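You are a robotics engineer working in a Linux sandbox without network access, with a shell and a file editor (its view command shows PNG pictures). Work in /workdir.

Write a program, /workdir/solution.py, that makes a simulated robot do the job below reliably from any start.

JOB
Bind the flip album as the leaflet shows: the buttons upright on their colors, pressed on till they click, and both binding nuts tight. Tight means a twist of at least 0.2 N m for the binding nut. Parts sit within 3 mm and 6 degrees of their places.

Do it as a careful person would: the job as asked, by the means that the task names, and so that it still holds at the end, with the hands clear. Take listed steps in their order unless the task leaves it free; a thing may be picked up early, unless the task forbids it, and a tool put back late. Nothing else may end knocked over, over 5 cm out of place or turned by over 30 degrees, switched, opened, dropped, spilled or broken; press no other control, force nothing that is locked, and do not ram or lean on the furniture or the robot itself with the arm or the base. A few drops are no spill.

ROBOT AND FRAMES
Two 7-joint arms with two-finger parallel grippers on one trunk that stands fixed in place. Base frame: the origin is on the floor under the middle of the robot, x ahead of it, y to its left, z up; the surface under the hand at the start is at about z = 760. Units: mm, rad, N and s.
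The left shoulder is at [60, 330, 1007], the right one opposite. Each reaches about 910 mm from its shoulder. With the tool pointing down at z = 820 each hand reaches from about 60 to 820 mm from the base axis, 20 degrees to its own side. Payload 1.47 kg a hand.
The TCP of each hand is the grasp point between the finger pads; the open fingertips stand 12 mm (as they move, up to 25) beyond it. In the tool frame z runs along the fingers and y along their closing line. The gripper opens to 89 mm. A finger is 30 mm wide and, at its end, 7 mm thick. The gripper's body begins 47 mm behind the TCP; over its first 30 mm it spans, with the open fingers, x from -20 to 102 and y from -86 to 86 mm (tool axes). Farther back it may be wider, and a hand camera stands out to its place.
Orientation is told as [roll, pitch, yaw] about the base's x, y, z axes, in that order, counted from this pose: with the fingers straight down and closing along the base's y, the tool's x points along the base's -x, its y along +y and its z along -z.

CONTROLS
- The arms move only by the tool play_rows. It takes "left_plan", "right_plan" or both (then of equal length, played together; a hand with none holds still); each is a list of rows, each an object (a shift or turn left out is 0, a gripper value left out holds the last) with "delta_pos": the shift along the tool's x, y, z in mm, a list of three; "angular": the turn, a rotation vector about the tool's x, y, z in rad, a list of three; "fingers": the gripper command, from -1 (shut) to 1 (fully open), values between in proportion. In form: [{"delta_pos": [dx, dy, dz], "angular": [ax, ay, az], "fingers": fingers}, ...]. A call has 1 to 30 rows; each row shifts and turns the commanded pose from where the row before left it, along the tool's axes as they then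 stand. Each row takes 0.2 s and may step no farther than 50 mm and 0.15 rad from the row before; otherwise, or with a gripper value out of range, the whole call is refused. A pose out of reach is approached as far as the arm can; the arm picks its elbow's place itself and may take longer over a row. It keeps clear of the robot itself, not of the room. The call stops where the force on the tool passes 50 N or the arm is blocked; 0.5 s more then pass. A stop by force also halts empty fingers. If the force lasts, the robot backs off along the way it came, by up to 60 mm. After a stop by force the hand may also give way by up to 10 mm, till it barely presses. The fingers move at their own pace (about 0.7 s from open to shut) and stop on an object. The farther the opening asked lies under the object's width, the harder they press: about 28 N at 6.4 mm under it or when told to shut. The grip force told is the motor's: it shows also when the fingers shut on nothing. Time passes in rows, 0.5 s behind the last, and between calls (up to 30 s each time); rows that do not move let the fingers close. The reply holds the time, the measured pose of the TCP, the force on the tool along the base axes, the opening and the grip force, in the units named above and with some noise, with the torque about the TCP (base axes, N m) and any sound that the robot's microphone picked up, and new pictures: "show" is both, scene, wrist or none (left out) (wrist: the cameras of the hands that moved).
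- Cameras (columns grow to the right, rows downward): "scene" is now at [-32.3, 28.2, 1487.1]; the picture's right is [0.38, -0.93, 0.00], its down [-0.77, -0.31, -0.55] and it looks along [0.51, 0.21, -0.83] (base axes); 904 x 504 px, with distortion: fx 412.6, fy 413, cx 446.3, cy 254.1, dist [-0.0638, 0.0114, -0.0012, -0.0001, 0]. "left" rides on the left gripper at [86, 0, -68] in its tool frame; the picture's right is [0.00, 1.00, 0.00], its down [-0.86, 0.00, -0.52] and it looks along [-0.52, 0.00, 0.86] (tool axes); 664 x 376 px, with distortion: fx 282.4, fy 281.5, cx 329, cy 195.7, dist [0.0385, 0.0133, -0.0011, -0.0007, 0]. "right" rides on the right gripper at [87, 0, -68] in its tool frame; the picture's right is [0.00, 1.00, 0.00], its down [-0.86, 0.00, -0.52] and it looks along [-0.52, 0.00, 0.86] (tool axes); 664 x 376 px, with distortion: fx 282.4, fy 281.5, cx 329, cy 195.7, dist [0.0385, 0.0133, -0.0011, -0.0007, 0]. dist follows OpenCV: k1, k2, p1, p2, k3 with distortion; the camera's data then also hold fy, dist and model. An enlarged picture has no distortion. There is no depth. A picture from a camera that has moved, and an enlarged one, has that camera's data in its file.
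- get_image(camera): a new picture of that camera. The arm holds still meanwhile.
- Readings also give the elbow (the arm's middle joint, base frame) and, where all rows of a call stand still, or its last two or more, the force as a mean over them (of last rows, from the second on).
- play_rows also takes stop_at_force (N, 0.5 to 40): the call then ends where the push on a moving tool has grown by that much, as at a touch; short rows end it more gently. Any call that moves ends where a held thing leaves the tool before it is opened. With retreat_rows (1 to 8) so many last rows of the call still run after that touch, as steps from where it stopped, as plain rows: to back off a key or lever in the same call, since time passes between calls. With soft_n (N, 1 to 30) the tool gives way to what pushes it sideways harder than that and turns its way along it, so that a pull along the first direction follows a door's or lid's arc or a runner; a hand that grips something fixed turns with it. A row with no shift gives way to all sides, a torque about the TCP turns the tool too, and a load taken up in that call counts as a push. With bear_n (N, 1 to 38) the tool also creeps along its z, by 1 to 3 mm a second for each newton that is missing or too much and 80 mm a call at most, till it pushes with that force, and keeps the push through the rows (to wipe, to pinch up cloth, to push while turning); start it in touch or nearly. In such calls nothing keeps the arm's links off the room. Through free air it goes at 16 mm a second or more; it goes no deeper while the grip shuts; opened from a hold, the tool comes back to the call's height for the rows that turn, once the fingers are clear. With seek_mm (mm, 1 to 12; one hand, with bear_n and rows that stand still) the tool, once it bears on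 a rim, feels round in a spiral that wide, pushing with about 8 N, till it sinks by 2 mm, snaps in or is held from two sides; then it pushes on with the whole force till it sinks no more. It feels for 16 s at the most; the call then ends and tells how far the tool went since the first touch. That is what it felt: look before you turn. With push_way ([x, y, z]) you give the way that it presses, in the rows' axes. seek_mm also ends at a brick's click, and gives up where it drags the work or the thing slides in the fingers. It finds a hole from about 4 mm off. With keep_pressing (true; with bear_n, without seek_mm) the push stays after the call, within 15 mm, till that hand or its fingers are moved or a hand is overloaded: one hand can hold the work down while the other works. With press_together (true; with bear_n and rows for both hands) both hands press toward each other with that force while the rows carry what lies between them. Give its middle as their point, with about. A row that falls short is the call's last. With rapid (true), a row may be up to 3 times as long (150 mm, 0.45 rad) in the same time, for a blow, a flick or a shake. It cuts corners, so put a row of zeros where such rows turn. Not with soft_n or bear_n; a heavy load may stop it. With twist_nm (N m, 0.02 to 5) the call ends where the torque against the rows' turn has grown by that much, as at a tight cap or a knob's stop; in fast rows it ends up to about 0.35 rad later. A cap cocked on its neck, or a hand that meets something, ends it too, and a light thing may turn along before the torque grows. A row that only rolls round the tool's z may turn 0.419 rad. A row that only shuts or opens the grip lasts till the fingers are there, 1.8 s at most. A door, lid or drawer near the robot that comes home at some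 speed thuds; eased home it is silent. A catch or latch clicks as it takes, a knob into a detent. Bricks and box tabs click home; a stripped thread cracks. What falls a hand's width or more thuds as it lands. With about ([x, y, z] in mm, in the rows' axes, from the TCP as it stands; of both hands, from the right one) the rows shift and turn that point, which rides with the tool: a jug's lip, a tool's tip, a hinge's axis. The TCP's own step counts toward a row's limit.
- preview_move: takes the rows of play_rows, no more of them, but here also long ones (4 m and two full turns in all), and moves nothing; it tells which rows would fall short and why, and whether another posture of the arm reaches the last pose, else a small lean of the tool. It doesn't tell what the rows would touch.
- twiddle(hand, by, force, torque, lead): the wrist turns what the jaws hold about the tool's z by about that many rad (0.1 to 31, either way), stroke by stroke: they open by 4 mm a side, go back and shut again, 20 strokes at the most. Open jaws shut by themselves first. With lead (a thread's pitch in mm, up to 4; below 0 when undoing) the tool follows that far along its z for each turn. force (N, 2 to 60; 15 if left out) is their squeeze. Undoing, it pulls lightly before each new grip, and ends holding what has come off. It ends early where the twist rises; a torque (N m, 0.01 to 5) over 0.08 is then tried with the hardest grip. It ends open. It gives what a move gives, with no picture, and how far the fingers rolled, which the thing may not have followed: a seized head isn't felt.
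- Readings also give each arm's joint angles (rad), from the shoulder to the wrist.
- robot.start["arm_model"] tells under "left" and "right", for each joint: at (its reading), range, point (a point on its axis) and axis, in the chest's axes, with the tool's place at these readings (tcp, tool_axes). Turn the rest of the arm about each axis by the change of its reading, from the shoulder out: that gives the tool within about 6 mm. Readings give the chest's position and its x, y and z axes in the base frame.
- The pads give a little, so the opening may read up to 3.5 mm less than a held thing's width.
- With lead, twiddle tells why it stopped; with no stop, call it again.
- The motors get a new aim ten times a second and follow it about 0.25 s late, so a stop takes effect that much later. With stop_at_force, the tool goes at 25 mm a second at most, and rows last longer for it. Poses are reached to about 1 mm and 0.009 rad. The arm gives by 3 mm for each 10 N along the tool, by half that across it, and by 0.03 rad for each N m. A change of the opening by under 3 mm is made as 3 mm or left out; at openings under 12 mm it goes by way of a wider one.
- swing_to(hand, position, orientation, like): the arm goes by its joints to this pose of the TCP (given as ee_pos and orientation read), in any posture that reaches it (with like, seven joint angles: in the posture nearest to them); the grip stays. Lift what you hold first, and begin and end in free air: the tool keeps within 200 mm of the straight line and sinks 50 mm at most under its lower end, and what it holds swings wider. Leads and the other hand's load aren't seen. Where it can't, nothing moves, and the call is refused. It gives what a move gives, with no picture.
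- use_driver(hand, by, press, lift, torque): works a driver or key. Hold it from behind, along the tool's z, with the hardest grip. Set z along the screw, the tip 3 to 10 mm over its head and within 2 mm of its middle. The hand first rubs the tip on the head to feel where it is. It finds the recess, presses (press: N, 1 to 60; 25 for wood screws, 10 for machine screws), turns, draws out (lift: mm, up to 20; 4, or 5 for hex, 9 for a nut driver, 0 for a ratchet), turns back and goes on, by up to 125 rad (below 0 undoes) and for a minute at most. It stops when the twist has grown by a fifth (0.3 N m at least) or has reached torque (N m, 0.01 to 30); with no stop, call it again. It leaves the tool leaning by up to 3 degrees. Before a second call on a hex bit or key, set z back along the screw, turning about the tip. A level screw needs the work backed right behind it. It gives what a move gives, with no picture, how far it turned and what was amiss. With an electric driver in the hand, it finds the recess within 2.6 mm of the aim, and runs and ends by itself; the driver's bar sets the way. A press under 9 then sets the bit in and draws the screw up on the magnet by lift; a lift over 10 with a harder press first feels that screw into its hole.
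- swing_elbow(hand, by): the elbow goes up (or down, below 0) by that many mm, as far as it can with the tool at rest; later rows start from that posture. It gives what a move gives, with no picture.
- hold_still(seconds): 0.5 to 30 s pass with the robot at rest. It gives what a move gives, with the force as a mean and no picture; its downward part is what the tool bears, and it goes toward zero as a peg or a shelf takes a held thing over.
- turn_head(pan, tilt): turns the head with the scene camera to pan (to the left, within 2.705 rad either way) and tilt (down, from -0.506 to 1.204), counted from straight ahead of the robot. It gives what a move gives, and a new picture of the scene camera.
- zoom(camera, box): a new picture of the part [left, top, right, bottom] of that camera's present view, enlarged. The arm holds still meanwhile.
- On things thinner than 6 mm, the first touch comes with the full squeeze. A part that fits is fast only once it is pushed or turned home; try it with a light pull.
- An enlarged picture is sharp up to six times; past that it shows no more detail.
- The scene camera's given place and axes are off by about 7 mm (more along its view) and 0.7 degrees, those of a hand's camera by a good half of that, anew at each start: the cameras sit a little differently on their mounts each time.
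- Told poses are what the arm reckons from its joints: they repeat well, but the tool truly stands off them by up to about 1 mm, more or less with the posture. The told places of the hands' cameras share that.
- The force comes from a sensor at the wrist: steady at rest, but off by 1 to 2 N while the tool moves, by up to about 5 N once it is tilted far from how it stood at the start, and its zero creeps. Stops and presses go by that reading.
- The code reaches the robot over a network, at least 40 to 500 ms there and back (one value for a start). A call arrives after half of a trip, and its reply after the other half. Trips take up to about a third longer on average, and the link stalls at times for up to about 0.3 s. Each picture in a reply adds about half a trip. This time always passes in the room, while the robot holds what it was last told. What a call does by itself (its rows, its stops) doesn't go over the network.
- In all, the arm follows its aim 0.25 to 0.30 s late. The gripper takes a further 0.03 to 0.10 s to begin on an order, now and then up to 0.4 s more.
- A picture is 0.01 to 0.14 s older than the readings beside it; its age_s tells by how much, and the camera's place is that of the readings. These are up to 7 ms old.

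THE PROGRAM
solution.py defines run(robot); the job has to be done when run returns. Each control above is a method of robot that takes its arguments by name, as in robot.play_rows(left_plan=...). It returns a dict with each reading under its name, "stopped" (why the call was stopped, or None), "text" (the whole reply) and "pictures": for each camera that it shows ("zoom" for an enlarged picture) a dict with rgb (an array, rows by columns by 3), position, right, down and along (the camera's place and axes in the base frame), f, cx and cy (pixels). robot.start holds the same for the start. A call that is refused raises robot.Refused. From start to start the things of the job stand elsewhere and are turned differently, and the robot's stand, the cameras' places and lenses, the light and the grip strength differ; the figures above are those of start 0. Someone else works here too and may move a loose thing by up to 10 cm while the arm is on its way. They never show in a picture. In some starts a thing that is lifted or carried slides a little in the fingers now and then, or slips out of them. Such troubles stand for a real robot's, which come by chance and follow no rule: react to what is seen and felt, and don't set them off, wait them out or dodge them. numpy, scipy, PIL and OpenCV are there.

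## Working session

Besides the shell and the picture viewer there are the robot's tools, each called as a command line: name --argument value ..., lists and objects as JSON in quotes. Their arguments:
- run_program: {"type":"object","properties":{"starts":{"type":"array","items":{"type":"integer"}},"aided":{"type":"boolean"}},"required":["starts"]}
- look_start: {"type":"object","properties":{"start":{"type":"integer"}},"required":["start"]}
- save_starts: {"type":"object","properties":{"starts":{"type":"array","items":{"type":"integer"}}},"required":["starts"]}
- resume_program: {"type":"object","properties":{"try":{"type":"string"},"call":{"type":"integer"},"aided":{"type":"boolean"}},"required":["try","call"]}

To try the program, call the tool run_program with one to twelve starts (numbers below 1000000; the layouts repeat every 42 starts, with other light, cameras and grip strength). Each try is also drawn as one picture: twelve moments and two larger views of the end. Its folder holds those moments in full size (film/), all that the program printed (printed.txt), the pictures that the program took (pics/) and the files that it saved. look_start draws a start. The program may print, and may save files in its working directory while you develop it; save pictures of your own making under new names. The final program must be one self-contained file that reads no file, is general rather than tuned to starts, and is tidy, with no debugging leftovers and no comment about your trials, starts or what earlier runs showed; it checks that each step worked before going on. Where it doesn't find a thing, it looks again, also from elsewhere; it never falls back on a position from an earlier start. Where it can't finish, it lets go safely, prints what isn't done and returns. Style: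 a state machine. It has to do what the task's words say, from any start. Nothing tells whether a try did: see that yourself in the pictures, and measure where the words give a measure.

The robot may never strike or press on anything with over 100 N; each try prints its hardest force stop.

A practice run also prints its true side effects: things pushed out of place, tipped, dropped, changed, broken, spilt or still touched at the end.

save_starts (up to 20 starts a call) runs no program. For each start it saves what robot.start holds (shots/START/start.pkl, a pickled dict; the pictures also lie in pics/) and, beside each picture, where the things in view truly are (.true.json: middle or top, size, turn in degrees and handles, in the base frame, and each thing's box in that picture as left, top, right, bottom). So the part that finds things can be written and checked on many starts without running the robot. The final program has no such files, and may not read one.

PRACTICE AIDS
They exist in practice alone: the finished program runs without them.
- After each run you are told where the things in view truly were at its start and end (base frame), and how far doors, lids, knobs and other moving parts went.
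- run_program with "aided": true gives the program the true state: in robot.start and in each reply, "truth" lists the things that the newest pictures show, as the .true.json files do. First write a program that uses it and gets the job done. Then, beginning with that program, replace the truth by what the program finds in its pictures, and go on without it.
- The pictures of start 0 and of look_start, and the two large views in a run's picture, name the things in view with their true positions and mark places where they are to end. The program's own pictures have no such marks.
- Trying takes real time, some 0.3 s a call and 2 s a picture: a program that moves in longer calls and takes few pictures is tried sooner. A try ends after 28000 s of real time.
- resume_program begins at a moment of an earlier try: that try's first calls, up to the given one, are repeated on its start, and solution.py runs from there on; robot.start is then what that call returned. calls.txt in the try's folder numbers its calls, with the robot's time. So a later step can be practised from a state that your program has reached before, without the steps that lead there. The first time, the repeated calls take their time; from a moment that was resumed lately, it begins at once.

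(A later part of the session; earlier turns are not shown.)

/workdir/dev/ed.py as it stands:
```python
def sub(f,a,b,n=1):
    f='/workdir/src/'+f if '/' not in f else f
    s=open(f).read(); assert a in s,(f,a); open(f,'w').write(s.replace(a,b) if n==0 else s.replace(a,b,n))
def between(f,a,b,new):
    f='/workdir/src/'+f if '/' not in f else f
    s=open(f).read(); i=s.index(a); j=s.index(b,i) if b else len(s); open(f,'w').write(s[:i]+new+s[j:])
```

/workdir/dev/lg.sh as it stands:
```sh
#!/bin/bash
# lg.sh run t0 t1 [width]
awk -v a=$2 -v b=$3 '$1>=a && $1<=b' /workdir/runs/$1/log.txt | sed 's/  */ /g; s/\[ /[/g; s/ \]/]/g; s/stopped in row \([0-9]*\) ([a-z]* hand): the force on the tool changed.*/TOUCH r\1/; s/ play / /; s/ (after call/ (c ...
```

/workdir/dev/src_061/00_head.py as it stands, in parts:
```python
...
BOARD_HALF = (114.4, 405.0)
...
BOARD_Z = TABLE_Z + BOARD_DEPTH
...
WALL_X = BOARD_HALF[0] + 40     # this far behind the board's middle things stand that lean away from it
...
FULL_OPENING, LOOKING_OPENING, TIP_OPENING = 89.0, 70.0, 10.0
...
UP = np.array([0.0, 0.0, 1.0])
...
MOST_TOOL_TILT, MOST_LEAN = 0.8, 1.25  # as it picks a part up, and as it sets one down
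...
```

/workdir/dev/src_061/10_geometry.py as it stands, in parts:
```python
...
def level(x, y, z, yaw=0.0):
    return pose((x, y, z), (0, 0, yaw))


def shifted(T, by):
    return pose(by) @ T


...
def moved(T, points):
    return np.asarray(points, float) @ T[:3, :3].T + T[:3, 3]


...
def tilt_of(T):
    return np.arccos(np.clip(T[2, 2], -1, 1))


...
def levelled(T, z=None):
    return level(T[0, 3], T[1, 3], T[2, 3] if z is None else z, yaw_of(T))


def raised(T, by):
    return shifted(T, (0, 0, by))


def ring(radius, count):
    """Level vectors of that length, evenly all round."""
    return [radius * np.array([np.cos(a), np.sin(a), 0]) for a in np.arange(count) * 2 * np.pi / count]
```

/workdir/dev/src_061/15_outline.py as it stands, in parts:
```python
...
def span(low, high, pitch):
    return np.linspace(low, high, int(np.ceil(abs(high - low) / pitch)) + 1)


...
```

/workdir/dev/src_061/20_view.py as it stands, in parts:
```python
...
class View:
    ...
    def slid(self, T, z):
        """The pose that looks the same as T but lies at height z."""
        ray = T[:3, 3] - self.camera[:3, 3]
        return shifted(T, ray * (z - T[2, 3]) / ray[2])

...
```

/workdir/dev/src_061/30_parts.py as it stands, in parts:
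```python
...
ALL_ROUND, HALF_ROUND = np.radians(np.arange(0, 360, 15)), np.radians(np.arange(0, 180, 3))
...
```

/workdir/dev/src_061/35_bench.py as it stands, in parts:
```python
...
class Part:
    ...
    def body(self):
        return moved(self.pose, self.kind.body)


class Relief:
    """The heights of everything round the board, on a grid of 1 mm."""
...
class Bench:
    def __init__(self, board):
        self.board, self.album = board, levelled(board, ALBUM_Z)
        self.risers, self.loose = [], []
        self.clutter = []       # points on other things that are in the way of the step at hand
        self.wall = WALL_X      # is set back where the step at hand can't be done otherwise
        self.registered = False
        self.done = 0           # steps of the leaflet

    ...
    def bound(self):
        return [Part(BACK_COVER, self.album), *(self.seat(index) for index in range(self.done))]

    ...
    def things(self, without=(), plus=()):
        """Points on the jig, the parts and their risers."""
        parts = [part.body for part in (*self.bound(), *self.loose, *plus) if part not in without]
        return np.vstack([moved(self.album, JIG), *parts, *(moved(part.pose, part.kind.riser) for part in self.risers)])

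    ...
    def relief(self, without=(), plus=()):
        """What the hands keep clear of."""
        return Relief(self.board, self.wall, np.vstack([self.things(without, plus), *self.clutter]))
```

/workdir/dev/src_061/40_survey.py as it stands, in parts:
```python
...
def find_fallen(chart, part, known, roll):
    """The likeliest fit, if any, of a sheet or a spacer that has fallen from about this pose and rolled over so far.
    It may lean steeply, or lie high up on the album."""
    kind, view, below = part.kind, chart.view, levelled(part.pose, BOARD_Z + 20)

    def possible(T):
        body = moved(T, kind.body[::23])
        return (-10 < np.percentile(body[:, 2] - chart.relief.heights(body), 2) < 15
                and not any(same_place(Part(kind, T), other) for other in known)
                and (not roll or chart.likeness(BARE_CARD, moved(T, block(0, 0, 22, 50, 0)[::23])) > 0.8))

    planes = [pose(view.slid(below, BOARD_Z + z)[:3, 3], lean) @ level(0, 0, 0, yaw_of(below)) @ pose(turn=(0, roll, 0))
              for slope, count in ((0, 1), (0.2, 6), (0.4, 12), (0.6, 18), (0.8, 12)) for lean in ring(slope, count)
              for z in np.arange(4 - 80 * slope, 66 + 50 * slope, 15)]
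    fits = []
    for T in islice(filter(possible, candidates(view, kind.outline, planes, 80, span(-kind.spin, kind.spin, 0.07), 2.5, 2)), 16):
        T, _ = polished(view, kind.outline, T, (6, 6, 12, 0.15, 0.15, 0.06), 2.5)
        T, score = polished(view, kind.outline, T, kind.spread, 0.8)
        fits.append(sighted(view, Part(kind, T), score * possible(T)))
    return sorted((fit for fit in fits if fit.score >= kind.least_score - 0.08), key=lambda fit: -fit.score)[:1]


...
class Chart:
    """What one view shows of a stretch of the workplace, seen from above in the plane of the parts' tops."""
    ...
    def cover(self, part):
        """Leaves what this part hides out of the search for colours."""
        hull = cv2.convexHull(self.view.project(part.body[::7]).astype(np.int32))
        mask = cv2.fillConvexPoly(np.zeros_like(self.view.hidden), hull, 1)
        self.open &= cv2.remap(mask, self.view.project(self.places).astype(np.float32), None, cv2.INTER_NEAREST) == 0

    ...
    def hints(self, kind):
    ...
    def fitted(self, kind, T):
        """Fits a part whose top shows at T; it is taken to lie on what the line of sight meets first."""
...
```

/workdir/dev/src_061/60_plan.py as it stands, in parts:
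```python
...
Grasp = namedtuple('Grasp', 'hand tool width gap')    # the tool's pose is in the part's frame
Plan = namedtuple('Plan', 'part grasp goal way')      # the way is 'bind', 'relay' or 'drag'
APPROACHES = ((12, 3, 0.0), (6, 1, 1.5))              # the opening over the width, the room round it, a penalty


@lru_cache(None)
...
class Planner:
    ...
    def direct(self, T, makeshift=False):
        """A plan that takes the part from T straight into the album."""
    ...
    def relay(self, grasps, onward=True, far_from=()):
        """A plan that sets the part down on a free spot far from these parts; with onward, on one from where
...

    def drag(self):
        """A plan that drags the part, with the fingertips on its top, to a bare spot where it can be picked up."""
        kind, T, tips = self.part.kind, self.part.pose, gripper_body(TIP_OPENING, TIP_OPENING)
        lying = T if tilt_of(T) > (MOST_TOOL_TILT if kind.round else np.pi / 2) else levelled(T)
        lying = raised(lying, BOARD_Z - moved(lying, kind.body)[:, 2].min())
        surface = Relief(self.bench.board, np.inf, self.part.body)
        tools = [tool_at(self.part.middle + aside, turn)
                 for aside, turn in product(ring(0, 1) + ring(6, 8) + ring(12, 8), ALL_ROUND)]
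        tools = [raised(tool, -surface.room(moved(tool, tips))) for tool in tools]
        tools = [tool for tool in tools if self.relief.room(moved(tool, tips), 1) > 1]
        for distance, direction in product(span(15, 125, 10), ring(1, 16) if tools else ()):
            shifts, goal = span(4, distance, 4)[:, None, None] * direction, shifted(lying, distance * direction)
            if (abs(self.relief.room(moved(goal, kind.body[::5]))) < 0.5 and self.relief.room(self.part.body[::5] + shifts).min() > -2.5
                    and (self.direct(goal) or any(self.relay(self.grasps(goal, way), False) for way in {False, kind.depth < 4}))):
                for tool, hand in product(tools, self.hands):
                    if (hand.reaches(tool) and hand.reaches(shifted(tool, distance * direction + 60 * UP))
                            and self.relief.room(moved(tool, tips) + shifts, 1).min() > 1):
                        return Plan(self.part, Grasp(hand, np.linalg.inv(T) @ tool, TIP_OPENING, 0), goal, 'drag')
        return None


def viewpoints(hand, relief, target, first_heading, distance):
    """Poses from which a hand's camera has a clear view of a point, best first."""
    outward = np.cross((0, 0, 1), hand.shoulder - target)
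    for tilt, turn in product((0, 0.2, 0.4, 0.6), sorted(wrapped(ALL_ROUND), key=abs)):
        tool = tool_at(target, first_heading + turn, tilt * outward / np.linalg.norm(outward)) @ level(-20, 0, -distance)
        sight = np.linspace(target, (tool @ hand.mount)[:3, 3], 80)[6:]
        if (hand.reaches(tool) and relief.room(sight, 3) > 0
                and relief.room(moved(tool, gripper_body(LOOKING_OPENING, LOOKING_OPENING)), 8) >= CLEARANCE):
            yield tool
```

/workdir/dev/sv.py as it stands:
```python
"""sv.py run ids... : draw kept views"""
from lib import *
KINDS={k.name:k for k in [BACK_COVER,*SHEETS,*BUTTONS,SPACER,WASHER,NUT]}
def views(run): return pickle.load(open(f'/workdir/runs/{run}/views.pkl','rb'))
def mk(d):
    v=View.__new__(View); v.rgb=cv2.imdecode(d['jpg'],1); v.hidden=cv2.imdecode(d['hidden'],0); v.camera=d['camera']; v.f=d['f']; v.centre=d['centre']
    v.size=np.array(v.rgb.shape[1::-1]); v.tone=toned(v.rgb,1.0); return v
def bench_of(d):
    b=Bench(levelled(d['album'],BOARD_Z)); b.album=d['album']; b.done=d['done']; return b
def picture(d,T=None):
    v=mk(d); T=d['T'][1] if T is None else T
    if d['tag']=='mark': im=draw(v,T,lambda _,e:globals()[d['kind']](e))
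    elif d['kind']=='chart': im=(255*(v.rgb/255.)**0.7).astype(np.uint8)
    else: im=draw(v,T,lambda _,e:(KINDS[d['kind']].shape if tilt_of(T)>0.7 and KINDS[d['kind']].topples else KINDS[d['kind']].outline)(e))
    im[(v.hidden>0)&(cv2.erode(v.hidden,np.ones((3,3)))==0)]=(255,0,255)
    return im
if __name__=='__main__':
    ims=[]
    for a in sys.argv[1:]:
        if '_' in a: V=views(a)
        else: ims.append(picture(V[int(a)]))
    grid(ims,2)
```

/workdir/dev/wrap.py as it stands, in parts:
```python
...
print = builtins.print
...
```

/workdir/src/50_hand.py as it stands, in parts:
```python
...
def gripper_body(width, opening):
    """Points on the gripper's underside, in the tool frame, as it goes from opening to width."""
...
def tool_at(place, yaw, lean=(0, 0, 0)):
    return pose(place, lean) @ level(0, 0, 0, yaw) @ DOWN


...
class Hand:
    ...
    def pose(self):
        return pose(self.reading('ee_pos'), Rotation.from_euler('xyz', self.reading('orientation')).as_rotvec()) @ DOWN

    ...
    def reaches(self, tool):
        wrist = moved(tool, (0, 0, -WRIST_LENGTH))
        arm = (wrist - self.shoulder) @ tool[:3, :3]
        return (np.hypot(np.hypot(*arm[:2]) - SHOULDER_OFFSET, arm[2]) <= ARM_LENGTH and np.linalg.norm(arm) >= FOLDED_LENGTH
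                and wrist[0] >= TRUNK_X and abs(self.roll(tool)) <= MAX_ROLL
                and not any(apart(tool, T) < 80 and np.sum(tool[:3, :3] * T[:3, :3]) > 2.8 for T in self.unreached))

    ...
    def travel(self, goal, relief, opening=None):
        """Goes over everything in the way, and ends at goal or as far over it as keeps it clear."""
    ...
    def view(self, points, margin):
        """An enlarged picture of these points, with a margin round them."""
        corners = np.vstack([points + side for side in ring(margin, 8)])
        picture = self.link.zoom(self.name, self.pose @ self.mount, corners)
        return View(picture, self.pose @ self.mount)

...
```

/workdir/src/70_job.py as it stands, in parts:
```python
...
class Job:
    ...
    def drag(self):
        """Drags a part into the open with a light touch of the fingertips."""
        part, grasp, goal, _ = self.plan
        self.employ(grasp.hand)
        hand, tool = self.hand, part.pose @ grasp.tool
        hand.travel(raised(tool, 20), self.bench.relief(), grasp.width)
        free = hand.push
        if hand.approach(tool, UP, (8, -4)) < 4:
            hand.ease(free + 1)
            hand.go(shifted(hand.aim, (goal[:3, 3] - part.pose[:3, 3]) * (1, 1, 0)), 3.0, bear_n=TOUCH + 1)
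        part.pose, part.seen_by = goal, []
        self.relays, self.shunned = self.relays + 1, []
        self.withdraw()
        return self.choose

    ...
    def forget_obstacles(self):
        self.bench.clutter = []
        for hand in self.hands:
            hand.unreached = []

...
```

```bash
cd /workdir; dev/lg.sh 062_start170 960 1340 200 | grep -v ' c[0-9]* [lr] ' | grep -v ' twid ' | head -60; cd dev; python sv.py 062_start170 92 93 94 96 99 100
```

```text
 1105.7 CHECK step 16 (c 543)
 1107.6 measure#120 nut 0.97 shift [-0.18 -0.35 1.9] turn [0. -0.04 -3.72] [495.38 118.82 843.61] yaw -3.7 lean [0. -0.] 
 1107.6 CHOOSE step 17 (c 545)
 1107.6 plan nut right BIND gap 12 w 24.8 G [0.72 -0.12 16.03] yaw 0.2 lean [0.2 0.3] tool [538.87 -11.5 800.11] yaw 4.4 lean [0.2 0.3] goal [495.21 120.19 842.2] yaw 15.1 lean [0. 0.] cpu 0.0
 1107.6 SEARCH step 17 (c 545)
 1115.7 c547 swin r 0 [330.2 -540. 1059.9] [-0. -0.01 1.49] F [0.5 0. 0.7] w 69.6 0.0 Tz 0.01 
 1115.7 sightings#121 0 of 2 missing ['nut']
 1122.6 sightings#125 0 of 2 missing ['nut']
 1125.1 sightings#127 0 of 2 missing ['nut']
 1127.6 sightings#129 1 of 2 missing ['nut']
 1127.6 nut 0.88 [67.86 -37.14 20.77] yaw -0.7 lean [-0.6 0.2] tilt 1
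 1130.3 measure#131 nut 0.82 shift [0.25 0.12 -0.46] tilt 0 [544.63 45.03 783.57] yaw -0.2 lean [-0.1 -0.1] 
 1130.3 CHOOSE step 17 (c 560)
 1130.3 plan nut right BIND gap 12 w 24.8 G [0. 0. 16.35] yaw 0.0 lean [0. 0.] tool [544.63 44.85 800.39] yaw -0.2 lean [0. 0.] goal [495.54 39.18 841.72] yaw -0.0 lean [0. 0.] cpu 0.0
 1130.3 PICK step 17 (c 560)
 1150.8 CARRY step 17 (c 567)
 1152.7 ALIGN step 17 (c 568)
 1152.7 measure#132 nut 0.84 shift [-0.17 -0.04 -0.1] turn [0.64 -0.23 0.09] [505.16 38.56 862.26] yaw 0.2 lean [0.6 -0.2] 
 1152.7 mark#133 0.87 shift [-0.52 -0.63 -0.]
 1152.7 album shift [-0.52 -0.63 -0.] [475.04 78.56 780.32] yaw -0.0 lean [0. 0.]
 1152.7 INSERT step 17 (c 570)
 1160.5 START_NUT step 17 (c 574)
 1169.8 TIGHTEN step 17 (c 577)
 1327.2 CHECK step 17 (c 609)
 1329.2 measure#134 nut 0.94 shift [0.04 0.44 1.94] turn [-0.11 -0.21 -0.35] [495.07 38.99 843.65] yaw -0.4 lean [-0.1 -0.2] 
 1329.2 CHOOSE step 18 (c 611)
 1329.2 FINISH step 18 (c 611)
 1336.6 c613 swin r 0 [330.1 -540.5 1060.1] [0. -0. 1.34] F [0.4 0.1 1.4] w 69.6 0.0 Tz 0.02 
 1336.6 END 18
```

View /workdir/pics/m.png

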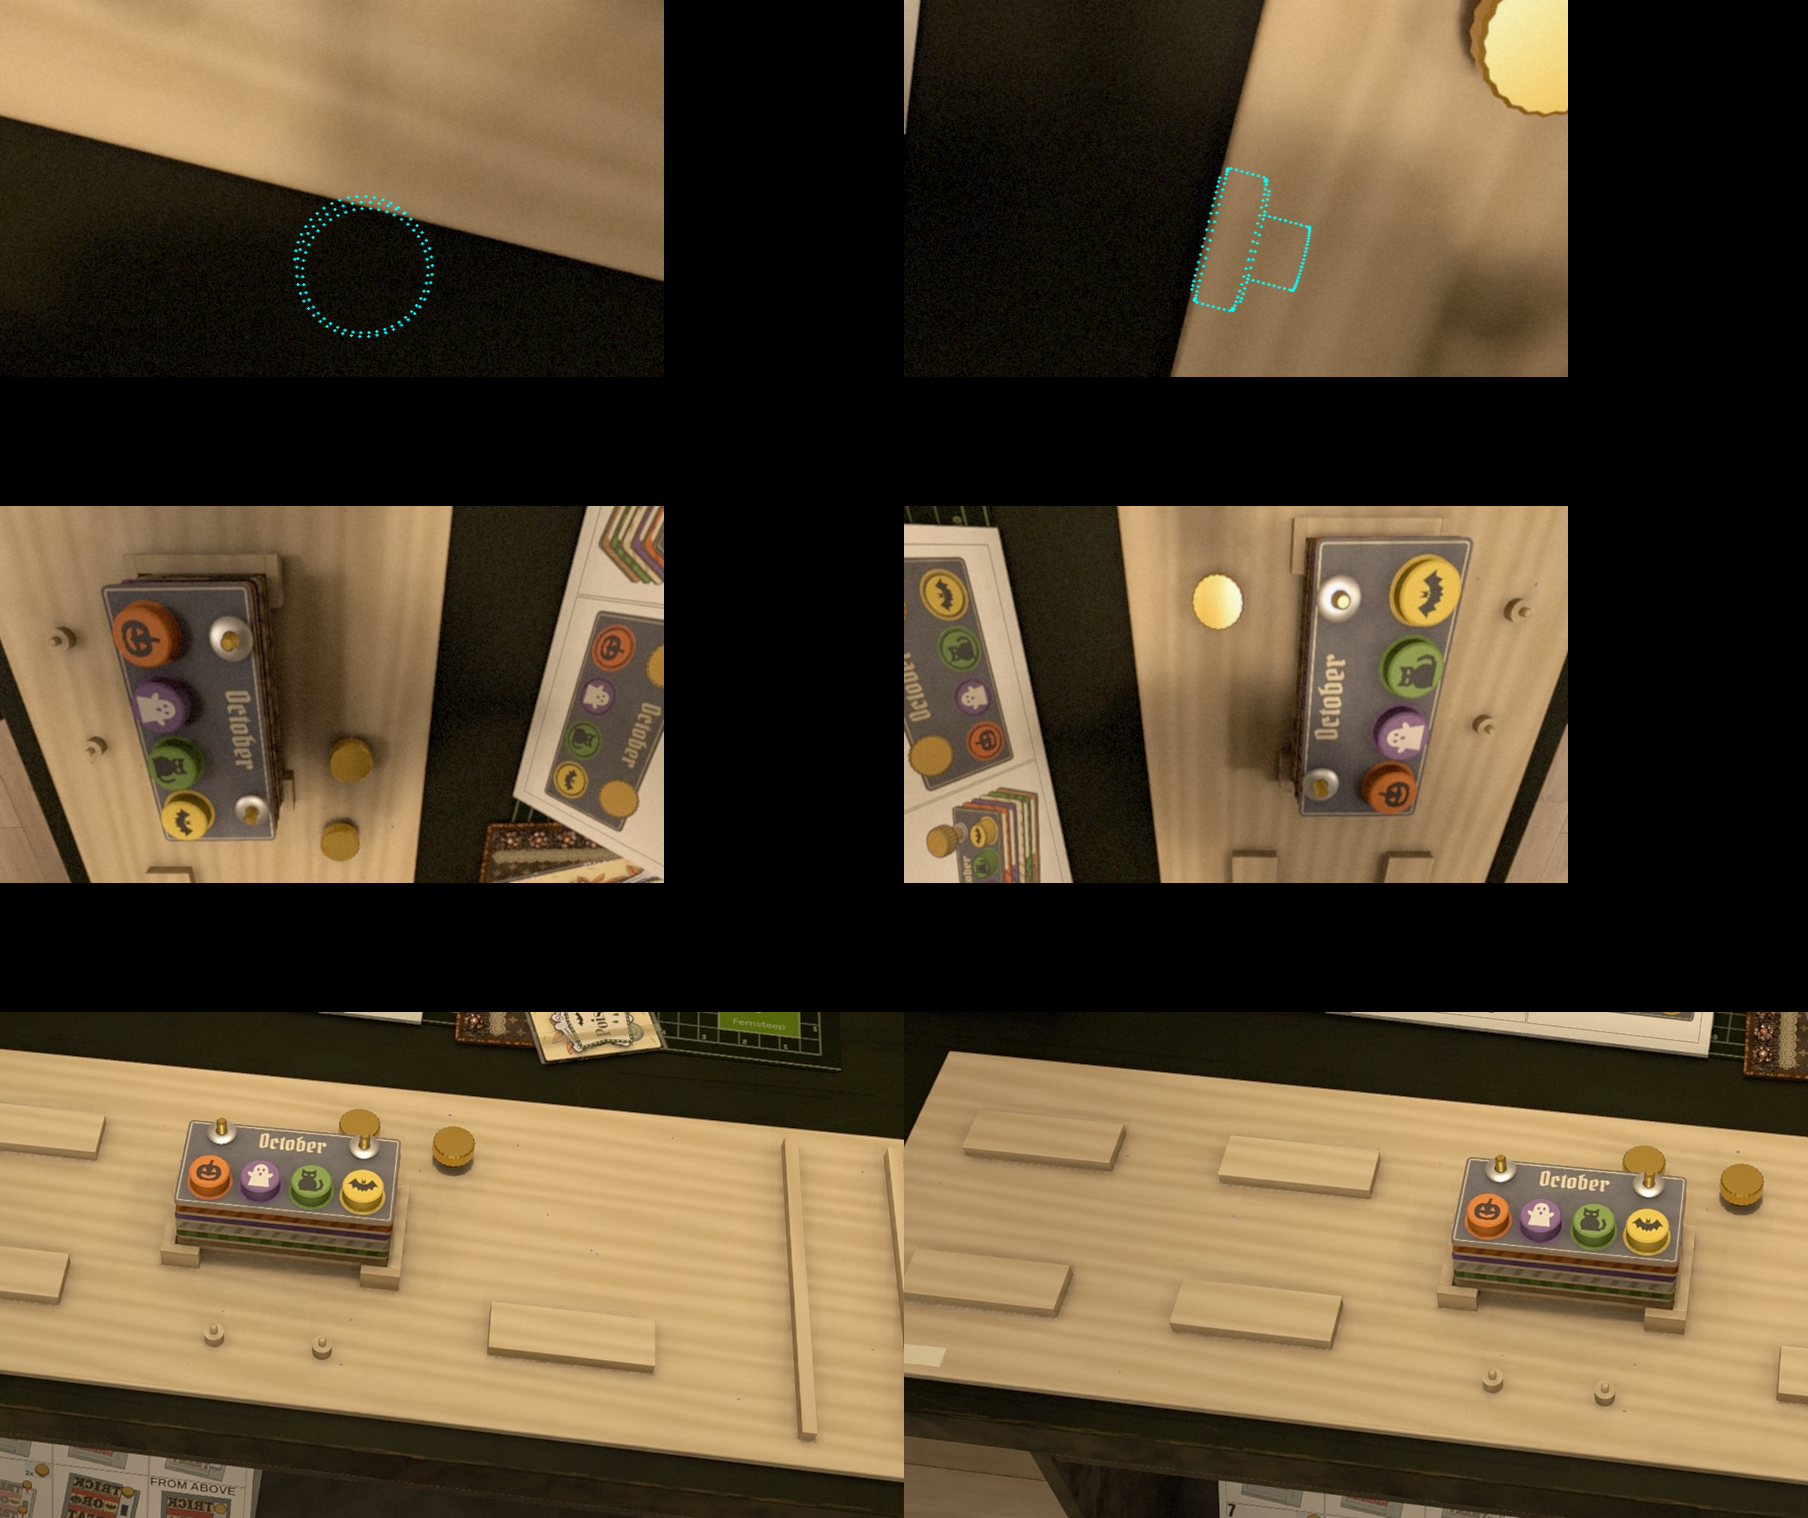

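```bash
cd /workdir/dev; cat > q5.py <<'E'
from sv import *
V=views(sys.argv[1]); kind=KINDS[sys.argv[2]]
for i in map(int,sys.argv[3:]):
    d=V[i]; board,frame=d['T']; b=Bench(board); b.album=d['album']; b.done=d['done']
    mid=(np.linalg.inv(board)@frame)[:3,3]
    c=Chart(mk(d),b.relief(),mid,(170,170))
    for p in b.bound(): c.cover(p)
    alike = c.alike(kind.shades, c.colour, c.light) * c.open
    print(i,mid,'wood',c.wood)
    q=moved(board,(68,-37,18)); T=c.view.slid(level(*q),c.frame[2,3]); cell=tuple(np.round(moved(np.linalg.inv(c.frame),T[:3,3])[:2]/c.STEP+np.array(c.shown.shape)//2).astype(int))
    try: print('  at nut: colour',c.colour[cell],c.light[cell],'open',c.open[cell],'alike',alike[cell])
    except: pass
    for h in c.hints(kind):
        s=c.fitted(kind,h.pose); print('   ',round(h.value,2),(np.linalg.inv(board)@h.pose)[:3,3],round(s.score,2),(np.linalg.inv(board)@s.part.pose)[:3,3])
E
python q5.py 062_start170 nut 94 96 99 100 106 108 127 129
```

```text
94 [60.   6.9 11. ] wood [119.  86.  54.]
  at nut: colour [1.37 1.22] 0.5827874646844096 open True alike 0.846864547601733
    1.29 [ 62.5  -94.35  11.  ] 0.69 [ 62.92 -90.28  19.35]
    1.22 [ 68.75 -36.85  11.  ] 0.57 [ 70.28 -33.56  19.25]
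96 [60.   6.9 11. ] wood [122.  91.  59.]
  at nut: colour [0.95 1.12] 2.1371473761026416 open True alike 0.0006072097740385737
    0.84 [ 70.  -33.1  11. ] 0.0 [ 69.18 -35.24   2.26]
99 [  -0. -105.   11.] wood [189. 146.  87.]
  at nut: colour [1.34 1.15] 0.6021194845789397 open True alike 0.8759184684996857
    1.29 [ 67.5  -91.25  11.  ] 0.8 [ 61.69 -91.07  19.53]
    0.94 [ 73.75 -35.    11.  ] 0.0 [  7.62 -40.43  70.17]
100 [  0. 105.  11.] wood [172. 133.  80.]
  at nut: colour [1.34 1.15] 0.6602064754910533 open True alike 0.8690647077020908
    0.94 [ 73.75 -33.75  11.  ] 0.0 [  9.7  -40.37  69.61]
106 [  -0. -120.   11.] wood [131.  97.  60.]
  at nut: colour [1.07 1.16] 1.814433426895062 open False alike 0.0
    1.06 [ 63.75 -91.25  11.  ] 0.8 [ 62.76 -90.49  17.65]
108 [-0.  0. 11.] wood [130.  95.  61.]
  at nut: colour [1.32 1.18] 0.8820888918386761 open True alike 0.983314590442944
    1.27 [ 63.75 -93.75  11.  ] 0.78 [ 63.2  -89.86  19.21]
    1.2 [ 71.25 -37.5   11.  ] 0.62 [ 65.73 -27.81  21.65]
127 [  -0. -240.   11.] wood [183. 143.  87.]
129 [  -0. -120.   11.] wood [142. 107.  64.]
  at nut: colour [1.29 1.16] 0.8766090507217762 open True alike 0.9688214770525085
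    1.26 [ 70.  -32.5  11. ] 0.88 [ 67.86 -37.14  20.77]
```

```bash
cd /workdir; PYTHONPATH=dev python - <<'E'
from ed import *
between('60_plan.py','    def drag(self):','\n\ndef viewpoints','''    def drag_goals(self):
        """Poses to which the part can be dragged, and at which it can be picked up: first on bare spots with
        nothing in the way, then, along ways not yet tried, wherever it gets over low things."""
        kind, T, board = self.part.kind, self.part.pose, np.linalg.inv(self.bench.board)
        lying = T if tilt_of(T) > (MOST_TOOL_TILT if kind.round else np.pi / 2) else levelled(T)
        lying = raised(lying, BOARD_Z - moved(lying, kind.body)[:, 2].min())
        for (bare, low, high), distance, direction in product(BUMPS, span(15, 125, 10), ring(1, 16)):
            goal = shifted(lying if bare else T, distance * direction)
            room = self.relief.room(moved(goal, kind.body[::5]))
            bump = -self.relief.room(self.part.body[::5] + span(4, distance, 4)[:, None, None] * direction).min()
            if bare:
                fitting = abs(room) < 0.5
            else:
                goal = raised(goal, -room)
                fitting = (np.all(np.abs(board @ goal)[:2, 3] < np.array(BOARD_HALF) - 20)
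                           and all(direction @ way < 0.8 for way in self.bench.dragged))
            if fitting and low <= bump < high:
                grasps = (self.grasps(goal, makeshift) for makeshift in {False, kind.depth < 4})
                if self.direct(goal) or any(self.relay(some, onward=False) for some in grasps):
                    yield goal

    def drag(self):
        """A plan that drags the part, with the fingertips on its top, to where it can be picked up."""
        T, tips = self.part.pose, gripper_body(TIP_OPENING, TIP_OPENING)
        surface = Relief(self.bench.board, np.inf, self.part.body)
        tools = [tool_at(self.part.middle + aside, turn)
                 for aside, turn in product(ring(0, 1) + ring(6, 8) + ring(12, 8), ALL_ROUND)]
        tools = [raised(tool, -surface.room(moved(tool, tips))) for tool in tools]
        tools = [tool for tool in tools if self.relief.room(moved(tool, tips), 1) > 1]
        for goal in self.drag_goals() if tools else ():
            shifts = np.linspace(0, (goal - T)[:3, 3] * (1, 1, 0), 30)
            for tool, hand in product(tools, self.hands):
                if (hand.reaches(tool) and hand.reaches(shifted(tool, shifts[-1] + 60 * UP))
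                        and self.relief.room(moved(tool, tips) + shifts[:, None], 1).min() > 1):
                    return Plan(self.part, Grasp(hand, np.linalg.inv(T) @ tool, TIP_OPENING, 0), goal, 'drag')
        return None
''')
sub('60_plan.py','''APPROACHES = ((12, 3, 0.0), (6, 1, 1.5))              # the opening over the width, the room round it, a penalty
''','''APPROACHES = ((12, 3, 0.0), (6, 1, 1.5))              # the opening over the width, the room round it, a penalty
BUMPS = ((True, -np.inf, 2.5), (False, -np.inf, 2.5), (False, 2.5, 5), (False, 5, 8), (False, 8, 12))
''')
sub('35_bench.py','''        self.wall = WALL_X      # is''','''        self.dragged = []       # the ways along which a part has been dragged in that step
        self.wall = WALL_X      # is''')
E
cd dev; time python nw.py 0 062_start174/noway330; ls ../runs/*/noway*
```

```text
062_start174/noway330 purple page [-70.   8.  19.] t166
     drag l[w10 gap 0 tip[ 1.3  0.7 -6.6] roll -2.5 tooltilt 0>0 part 166 h -0.2 [-71.  73.  23.] 4s]
     relay l[w58 gap 12 tip[ 0.   4.1 -3.9] roll 1.6 tooltilt 30>72 part 74 h 9.0 [-53. 120.  67.] 1s]
     bind l[w58 gap 12 tip[ 0.   0.  -1.5] roll -1.6 tooltilt 0>0 part 0 h -31.5 [-1. -0. 38.] 0s]
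../runs/041_start60/noway389.pkl
../runs/043_start0/noway1381.pkl
../runs/043_start17/noway1050.pkl
../runs/043_start17/noway1112.pkl
../runs/043_start17/noway1175.pkl
../runs/043_start17/noway1238.pkl
../runs/043_start17/noway1301.pkl
../runs/043_start17/noway1365.pkl
../runs/043_start17/noway1428.pkl
../runs/043_start17/noway1496.pkl
../runs/043_start17/noway1560.pkl
../runs/043_start17/noway675.pkl
../runs/043_start17/noway738.pkl
../runs/043_start17/noway801.pkl
../runs/043_start17/noway864.pkl
../runs/043_start17/noway925.pkl
../runs/043_start17/noway988.pkl
../runs/043_start3/noway1047.pkl
../runs/043_start3/noway1109.pkl
../runs/043_start3/noway1173.pkl
../runs/043_start3/noway1238.pkl
../runs/043_start3/noway1302.pkl
../runs/043_start3/noway1363.pkl
../runs/043_start3/noway1425.pkl
../runs/043_start3/noway1487.pkl
../runs/043_start3/noway620.pkl
../runs/043_start3/noway683.pkl
../runs/043_start3/noway743.pkl
../runs/043_start3/noway804.pkl
../runs/043_start3/noway865.pkl
../runs/043_start3/noway925.pkl
../runs/043_start3/noway986.pkl
../runs/044_start45/noway291.pkl
../runs/044_start45/noway320.pkl
../runs/044_start45/noway357.pkl
../runs/044_start45/noway385.pkl
../runs/044_start45/noway422.pkl
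../runs/044_start45/noway448.pkl
../runs/044_start45/noway487.pkl
../runs/044_start45/noway517.pkl
../runs/044_start45/noway557.pkl
../runs/044_start45/noway586.pkl
../runs/044_start45/noway626.pkl
../runs/044_start45/noway656.pkl
../runs/044_start45/noway696.pkl
../runs/044_start45/noway726.pkl
../runs/044_start54/noway461.pkl
../runs/044_start54/noway490.pkl
../runs/044_start54/noway529.pkl
../runs/044_start54/noway558.pkl
../runs/044_start54/noway597.pkl
../runs/044_start54/noway626.pkl
../runs/044_start54/noway665.pkl
../runs/044_start54/noway694.pkl
../runs/044_start54/noway733.pkl
../runs/044_start54/noway759.pkl
../runs/044_start54/noway797.pkl
../runs/044_start54/noway826.pkl
../runs/044_start54/noway864.pkl
../runs/044_start54/noway892.pkl
../runs/044_start58/noway478.pkl
../runs/044_start58/noway505.pkl
../runs/044_start58/noway545.pkl
../runs/044_start58/noway576.pkl
../runs/044_start58/noway615.pkl
../runs/044_start58/noway644.pkl
../runs/044_start58/noway685.pkl
../runs/044_start58/noway714.pkl
../runs/044_start58/noway754.pkl
../runs/044_start58/noway784.pkl
../runs/044_start58/noway823.pkl
../runs/044_start58/noway851.pkl
../runs/044_start58/noway890.pkl
../runs/044_start58/noway920.pkl
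../runs/044_start60/noway1025.pkl
../runs/044_start60/noway590.pkl
../runs/044_start60/noway619.pkl
../runs/044_start60/noway659.pkl
../runs/044_start60/noway688.pkl
../runs/044_start60/noway728.pkl
../runs/044_start60/noway757.pkl
../runs/044_start60/noway796.pkl
../runs/044_start60/noway827.pkl
../runs/044_start60/noway864.pkl
../runs/044_start60/noway891.pkl
../runs/044_start60/noway931.pkl
../runs/044_start60/noway959.pkl
../runs/044_start60/noway998.pkl
../runs/044_start61/noway1058.pkl
../runs/044_start61/noway1121.pkl
../runs/044_start61/noway1184.pkl
../runs/044_start61/noway1249.pkl
../runs/044_start61/noway1313.pkl
../runs/044_start61/noway1378.pkl
../runs/044_start61/noway1541.pkl
../runs/044_start61/noway1604.pkl
../runs/044_start61/noway1669.pkl
../runs/044_start61/noway929.pkl
../runs/044_start61/noway994.pkl
../runs/058_start111/noway127.pkl
../runs/058_start111/noway562.pkl
../runs/062_start174/noway330.pkl
real	0m5.486s
user	0m6.114s
sys	0m0.137s
```

```bash
cd /workdir; PYTHONPATH=dev python - <<'E'
from ed import *
between('60_plan.py','    def drag_goals(self):','\n\ndef viewpoints','''    def drag_goals(self):
        """Poses to which the part can be dragged: first on bare spots with nothing in the way, and then, along
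        ways not yet tried, wherever it gets over low things, the lower the sooner."""
        kind, T, goals = self.part.kind, self.part.pose, []
        lying = T if tilt_of(T) > (MOST_TOOL_TILT if kind.round else np.pi / 2) else levelled(T)
        lying = raised(lying, BOARD_Z - moved(lying, kind.body)[:, 2].min())
        for distance, direction in product(span(15, 125, 10), ring(1, 16)):
            bumps = -self.relief.room(self.part.body[::5] + span(4, distance, 4)[:, None, None] * direction)
            bare, propped = shifted(lying, distance * direction), shifted(T, distance * direction + bumps[-1] * UP)
            on_board = np.all(np.abs(np.linalg.inv(self.bench.board) @ propped)[:2, 3] < np.array(BOARD_HALF) - 20)
            if bumps.max() < BUMP and abs(self.relief.room(moved(bare, kind.body[::5]))) < 0.5:
                goals.append((-1, bare))
            elif bumps.max() < 5 * BUMP and on_board and all(direction @ way < 0.8 for way in self.bench.dragged):
                goals.append((max(0, bumps.max()) // BUMP, propped))
        return [goal for _, goal in sorted(goals, key=lambda goal: goal[0])]

    def drag(self):
        """A plan that drags the part, with the fingertips on its top, to where it can be picked up."""
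        T, tips = self.part.pose, gripper_body(TIP_OPENING, TIP_OPENING)
        surface = Relief(self.bench.board, np.inf, self.part.body)
        tools = [tool_at(self.part.middle + aside, turn)
                 for aside, turn in product(ring(0, 1) + ring(6, 8) + ring(12, 8), ALL_ROUND)]
        tools = [raised(tool, -surface.room(moved(tool, tips))) for tool in tools]
        tools = [tool for tool in tools if self.relief.room(moved(tool, tips), 1) > 1]
        for goal in self.drag_goals() if tools else ():
            shifts = np.linspace(0, (goal - T)[:3, 3] * (1, 1, 0), 30)
            grasps = (self.grasps(goal, makeshift) for makeshift in {False, self.part.kind.depth < 4})
            if self.direct(goal) or any(self.relay(some, onward=False) for some in grasps):
                for tool, hand in product(tools, self.hands):
                    if (hand.reaches(tool) and hand.reaches(shifted(tool, shifts[-1] + 60 * UP))
                            and self.relief.room(moved(tool, tips) + shifts[:, None], 1).min() > 1):
                        return Plan(self.part, Grasp(hand, np.linalg.inv(T) @ tool, TIP_OPENING, 0), goal, 'drag')
        return None
''')
sub('60_plan.py','''BUMPS = ((True, -np.inf, 2.5), (False, -np.inf, 2.5), (False, 2.5, 5), (False, 5, 8), (False, 8, 12))
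''','''BUMP = 2.5                                            # the height over which a dragged part slides with ease
''')
sub('70_job.py','''        hand, tool = self.hand, part.pose @ grasp.tool
        hand.travel(raised(tool, 20), self.bench.relief(), grasp.width)
''','''        hand, tool, shift = self.hand, part.pose @ grasp.tool, (goal - part.pose)[:3, 3] * (1, 1, 0)
        self.bench.dragged.append(shift / np.linalg.norm(shift))
        hand.travel(raised(tool, 20), self.bench.relief(), grasp.width)
''')
sub('70_job.py','''shifted(hand.aim, (goal[:3, 3] - part.pose[:3, 3]) * (1, 1, 0)), 3.0''','''shifted(hand.aim, shift), 3.0''')
sub('70_job.py','''        self.bench.clutter = []
        for hand''','''        self.bench.clutter, self.bench.dragged = [], []
        for hand''')
sub('40_survey.py','''    kind, view, below = part.kind, chart.view, levelled(part.pose, BOARD_Z + 20)
''','''    kind, view = part.kind, chart.view
    below = level(*part.pose[:2, 3], BOARD_Z + 20, np.arctan2(-part.pose[0, 1], part.pose[1, 1]))
''')
E
grep -n "def confirmed" -A22 src/40_survey.py | head -5; cd dev; time python nw.py 0 062_start174/noway330; cd ..; sed -n 150,156p runs/062_start174/calls.txt; dev/res.sh 5 0 0
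```

```text
273:def confirmed(hints, wanted, known):
274-    """Follows up the hints, best first, till the wanted parts are found for sure. Known parts are passed by."""
275-    fits, kept = [], []
276-    for hint in sorted(hints, key=lambda hint: -hint.value):
277-        kind = hint.kind
062_start174/noway330 purple page [-70.   8.  19.] t166
     drag l[w10 gap 0 tip[ 1.3  0.7 -6.6] roll -2.5 tooltilt 0>0 part 166 h -0.2 [-71.  73.  23.] 2s]
     relay l[w58 gap 12 tip[ 0.   4.1 -3.9] roll 1.6 tooltilt 30>72 part 74 h 9.0 [-53. 120.  67.] 1s]
     bind l[w58 gap 12 tip[ 0.   0.  -1.5] roll -1.6 tooltilt 0>0 part 0 h -31.5 [-1. -0. 38.] 0s]
150 245.3 s zoom
151 245.5 s zoom
152 245.8 s zoom
153 247.4 s play_rows
154 253.1 s play_rows
155 253.2 s zoom
156 277.6 s play_rows
real	0m4.429s
user	0m5.080s
sys	0m0.126s
```

resume_program --try "062_start174" --call 153 --aided true

```text
start 174: the program ran to its end; ended at 2078 s after 364 calls; force stops 0; side effects: none; picture: runs/063_start174/film.png
truly, at the start (base frame, mm): spacer strip middle [437.0, -140.0, 778.0], turned -90.0 degrees; green album page middle [473.0, 345.0, 779.0], turned -90.0 degrees; spacer strip middle [481.0, -140.0, 778.0], turned -90.0 degrees; cream album page middle [577.0, 500.0, 779.0], turned -90.0 degrees; spacer strip middle [525.0, -140.0, 778.0], turned -90.0 degrees; purple album page middle [473.0, 15.0, 779.0], turned -90.0 degrees; spacer strip middle [569.0, -140.0, 778.0], turned -90.0 degrees; orange album page middle [473.0, 500.0, 779.0], turned -90.0 degrees; spacer strip middle [613.0, -140.0, 778.0], turned -90.0 degrees; album front cover middle [577.0, 345.0, 778.0], turned -90.0 degrees; washer middle [445.0, 210.0, 776.0], turned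 -90.0 degrees; washer middle [445.0, 150.0, 776.0], turned -90.0 degrees; pumpkin button middle [570.0, -3.0, 771.0], turned -147.0 degrees; ghost button middle [523.0, -229.0, 769.0], turned 67.0 degrees; cat button middle [419.0, -52.0, 771.0], turned -81.0 degrees; bat button middle [531.0, 100.0, 771.0], turned 104.0 degrees
truly, at the end (base frame, mm): spacer strip middle [437.0, -140.0, 778.0], turned -90.0 degrees; green album page middle [524.0, 179.0, 791.0], turned -90.0 degrees; spacer strip middle [544.0, 179.0, 800.0], turned -90.0 degrees; cream album page middle [524.0, 179.0, 799.0], turned -90.0 degrees; spacer strip middle [544.0, 179.0, 784.0], turned -90.0 degrees; purple album page middle [453.0, 201.0, 779.0], turned -86.0 degrees; spacer strip middle [544.0, 179.0, 792.0], turned -90.0 degrees; orange album page middle [473.0, 500.0, 779.0], turned -90.0 degrees; spacer strip middle [613.0, -140.0, 778.0], turned -90.0 degrees; album front cover middle [577.0, 345.0, 778.0], turned -90.0 degrees; washer middle [444.0, 150.0, 776.0], turned -59.0 degrees; pumpkin button middle [570.0, -3.0, 771.0], turned -147.0 degrees; ghost button middle [523.0, -230.0, 769.0], turned 67.0 degrees; cat button middle [419.0, -52.0, 771.0], turned -81.0 degrees; bat button middle [531.0, 100.0, 771.0], turned 104.0 degrees; binding nut middle [648.0, 457.0, 769.0], turned -93.0 degrees
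truly, parts that move: pack flap turns from 0 (shut) to 90 (open) degrees: -0 at the start, -0 to -0 on the way, -0 at the end; fold of the pack flap turns from 0 (shut) to 90 (open) degrees: -0 at the start, -0 to -0 on the way, -0 at the end; press bed slides from 0 (shut) to 185 (open) mm: 0 at the start, 0 to 0 on the way, 0 at the end
Not done: purple page, spacer, orange page, spacer, front cover, pumpkin button, ghost button, cat button, bat button, washer, washer, nut, nut
```

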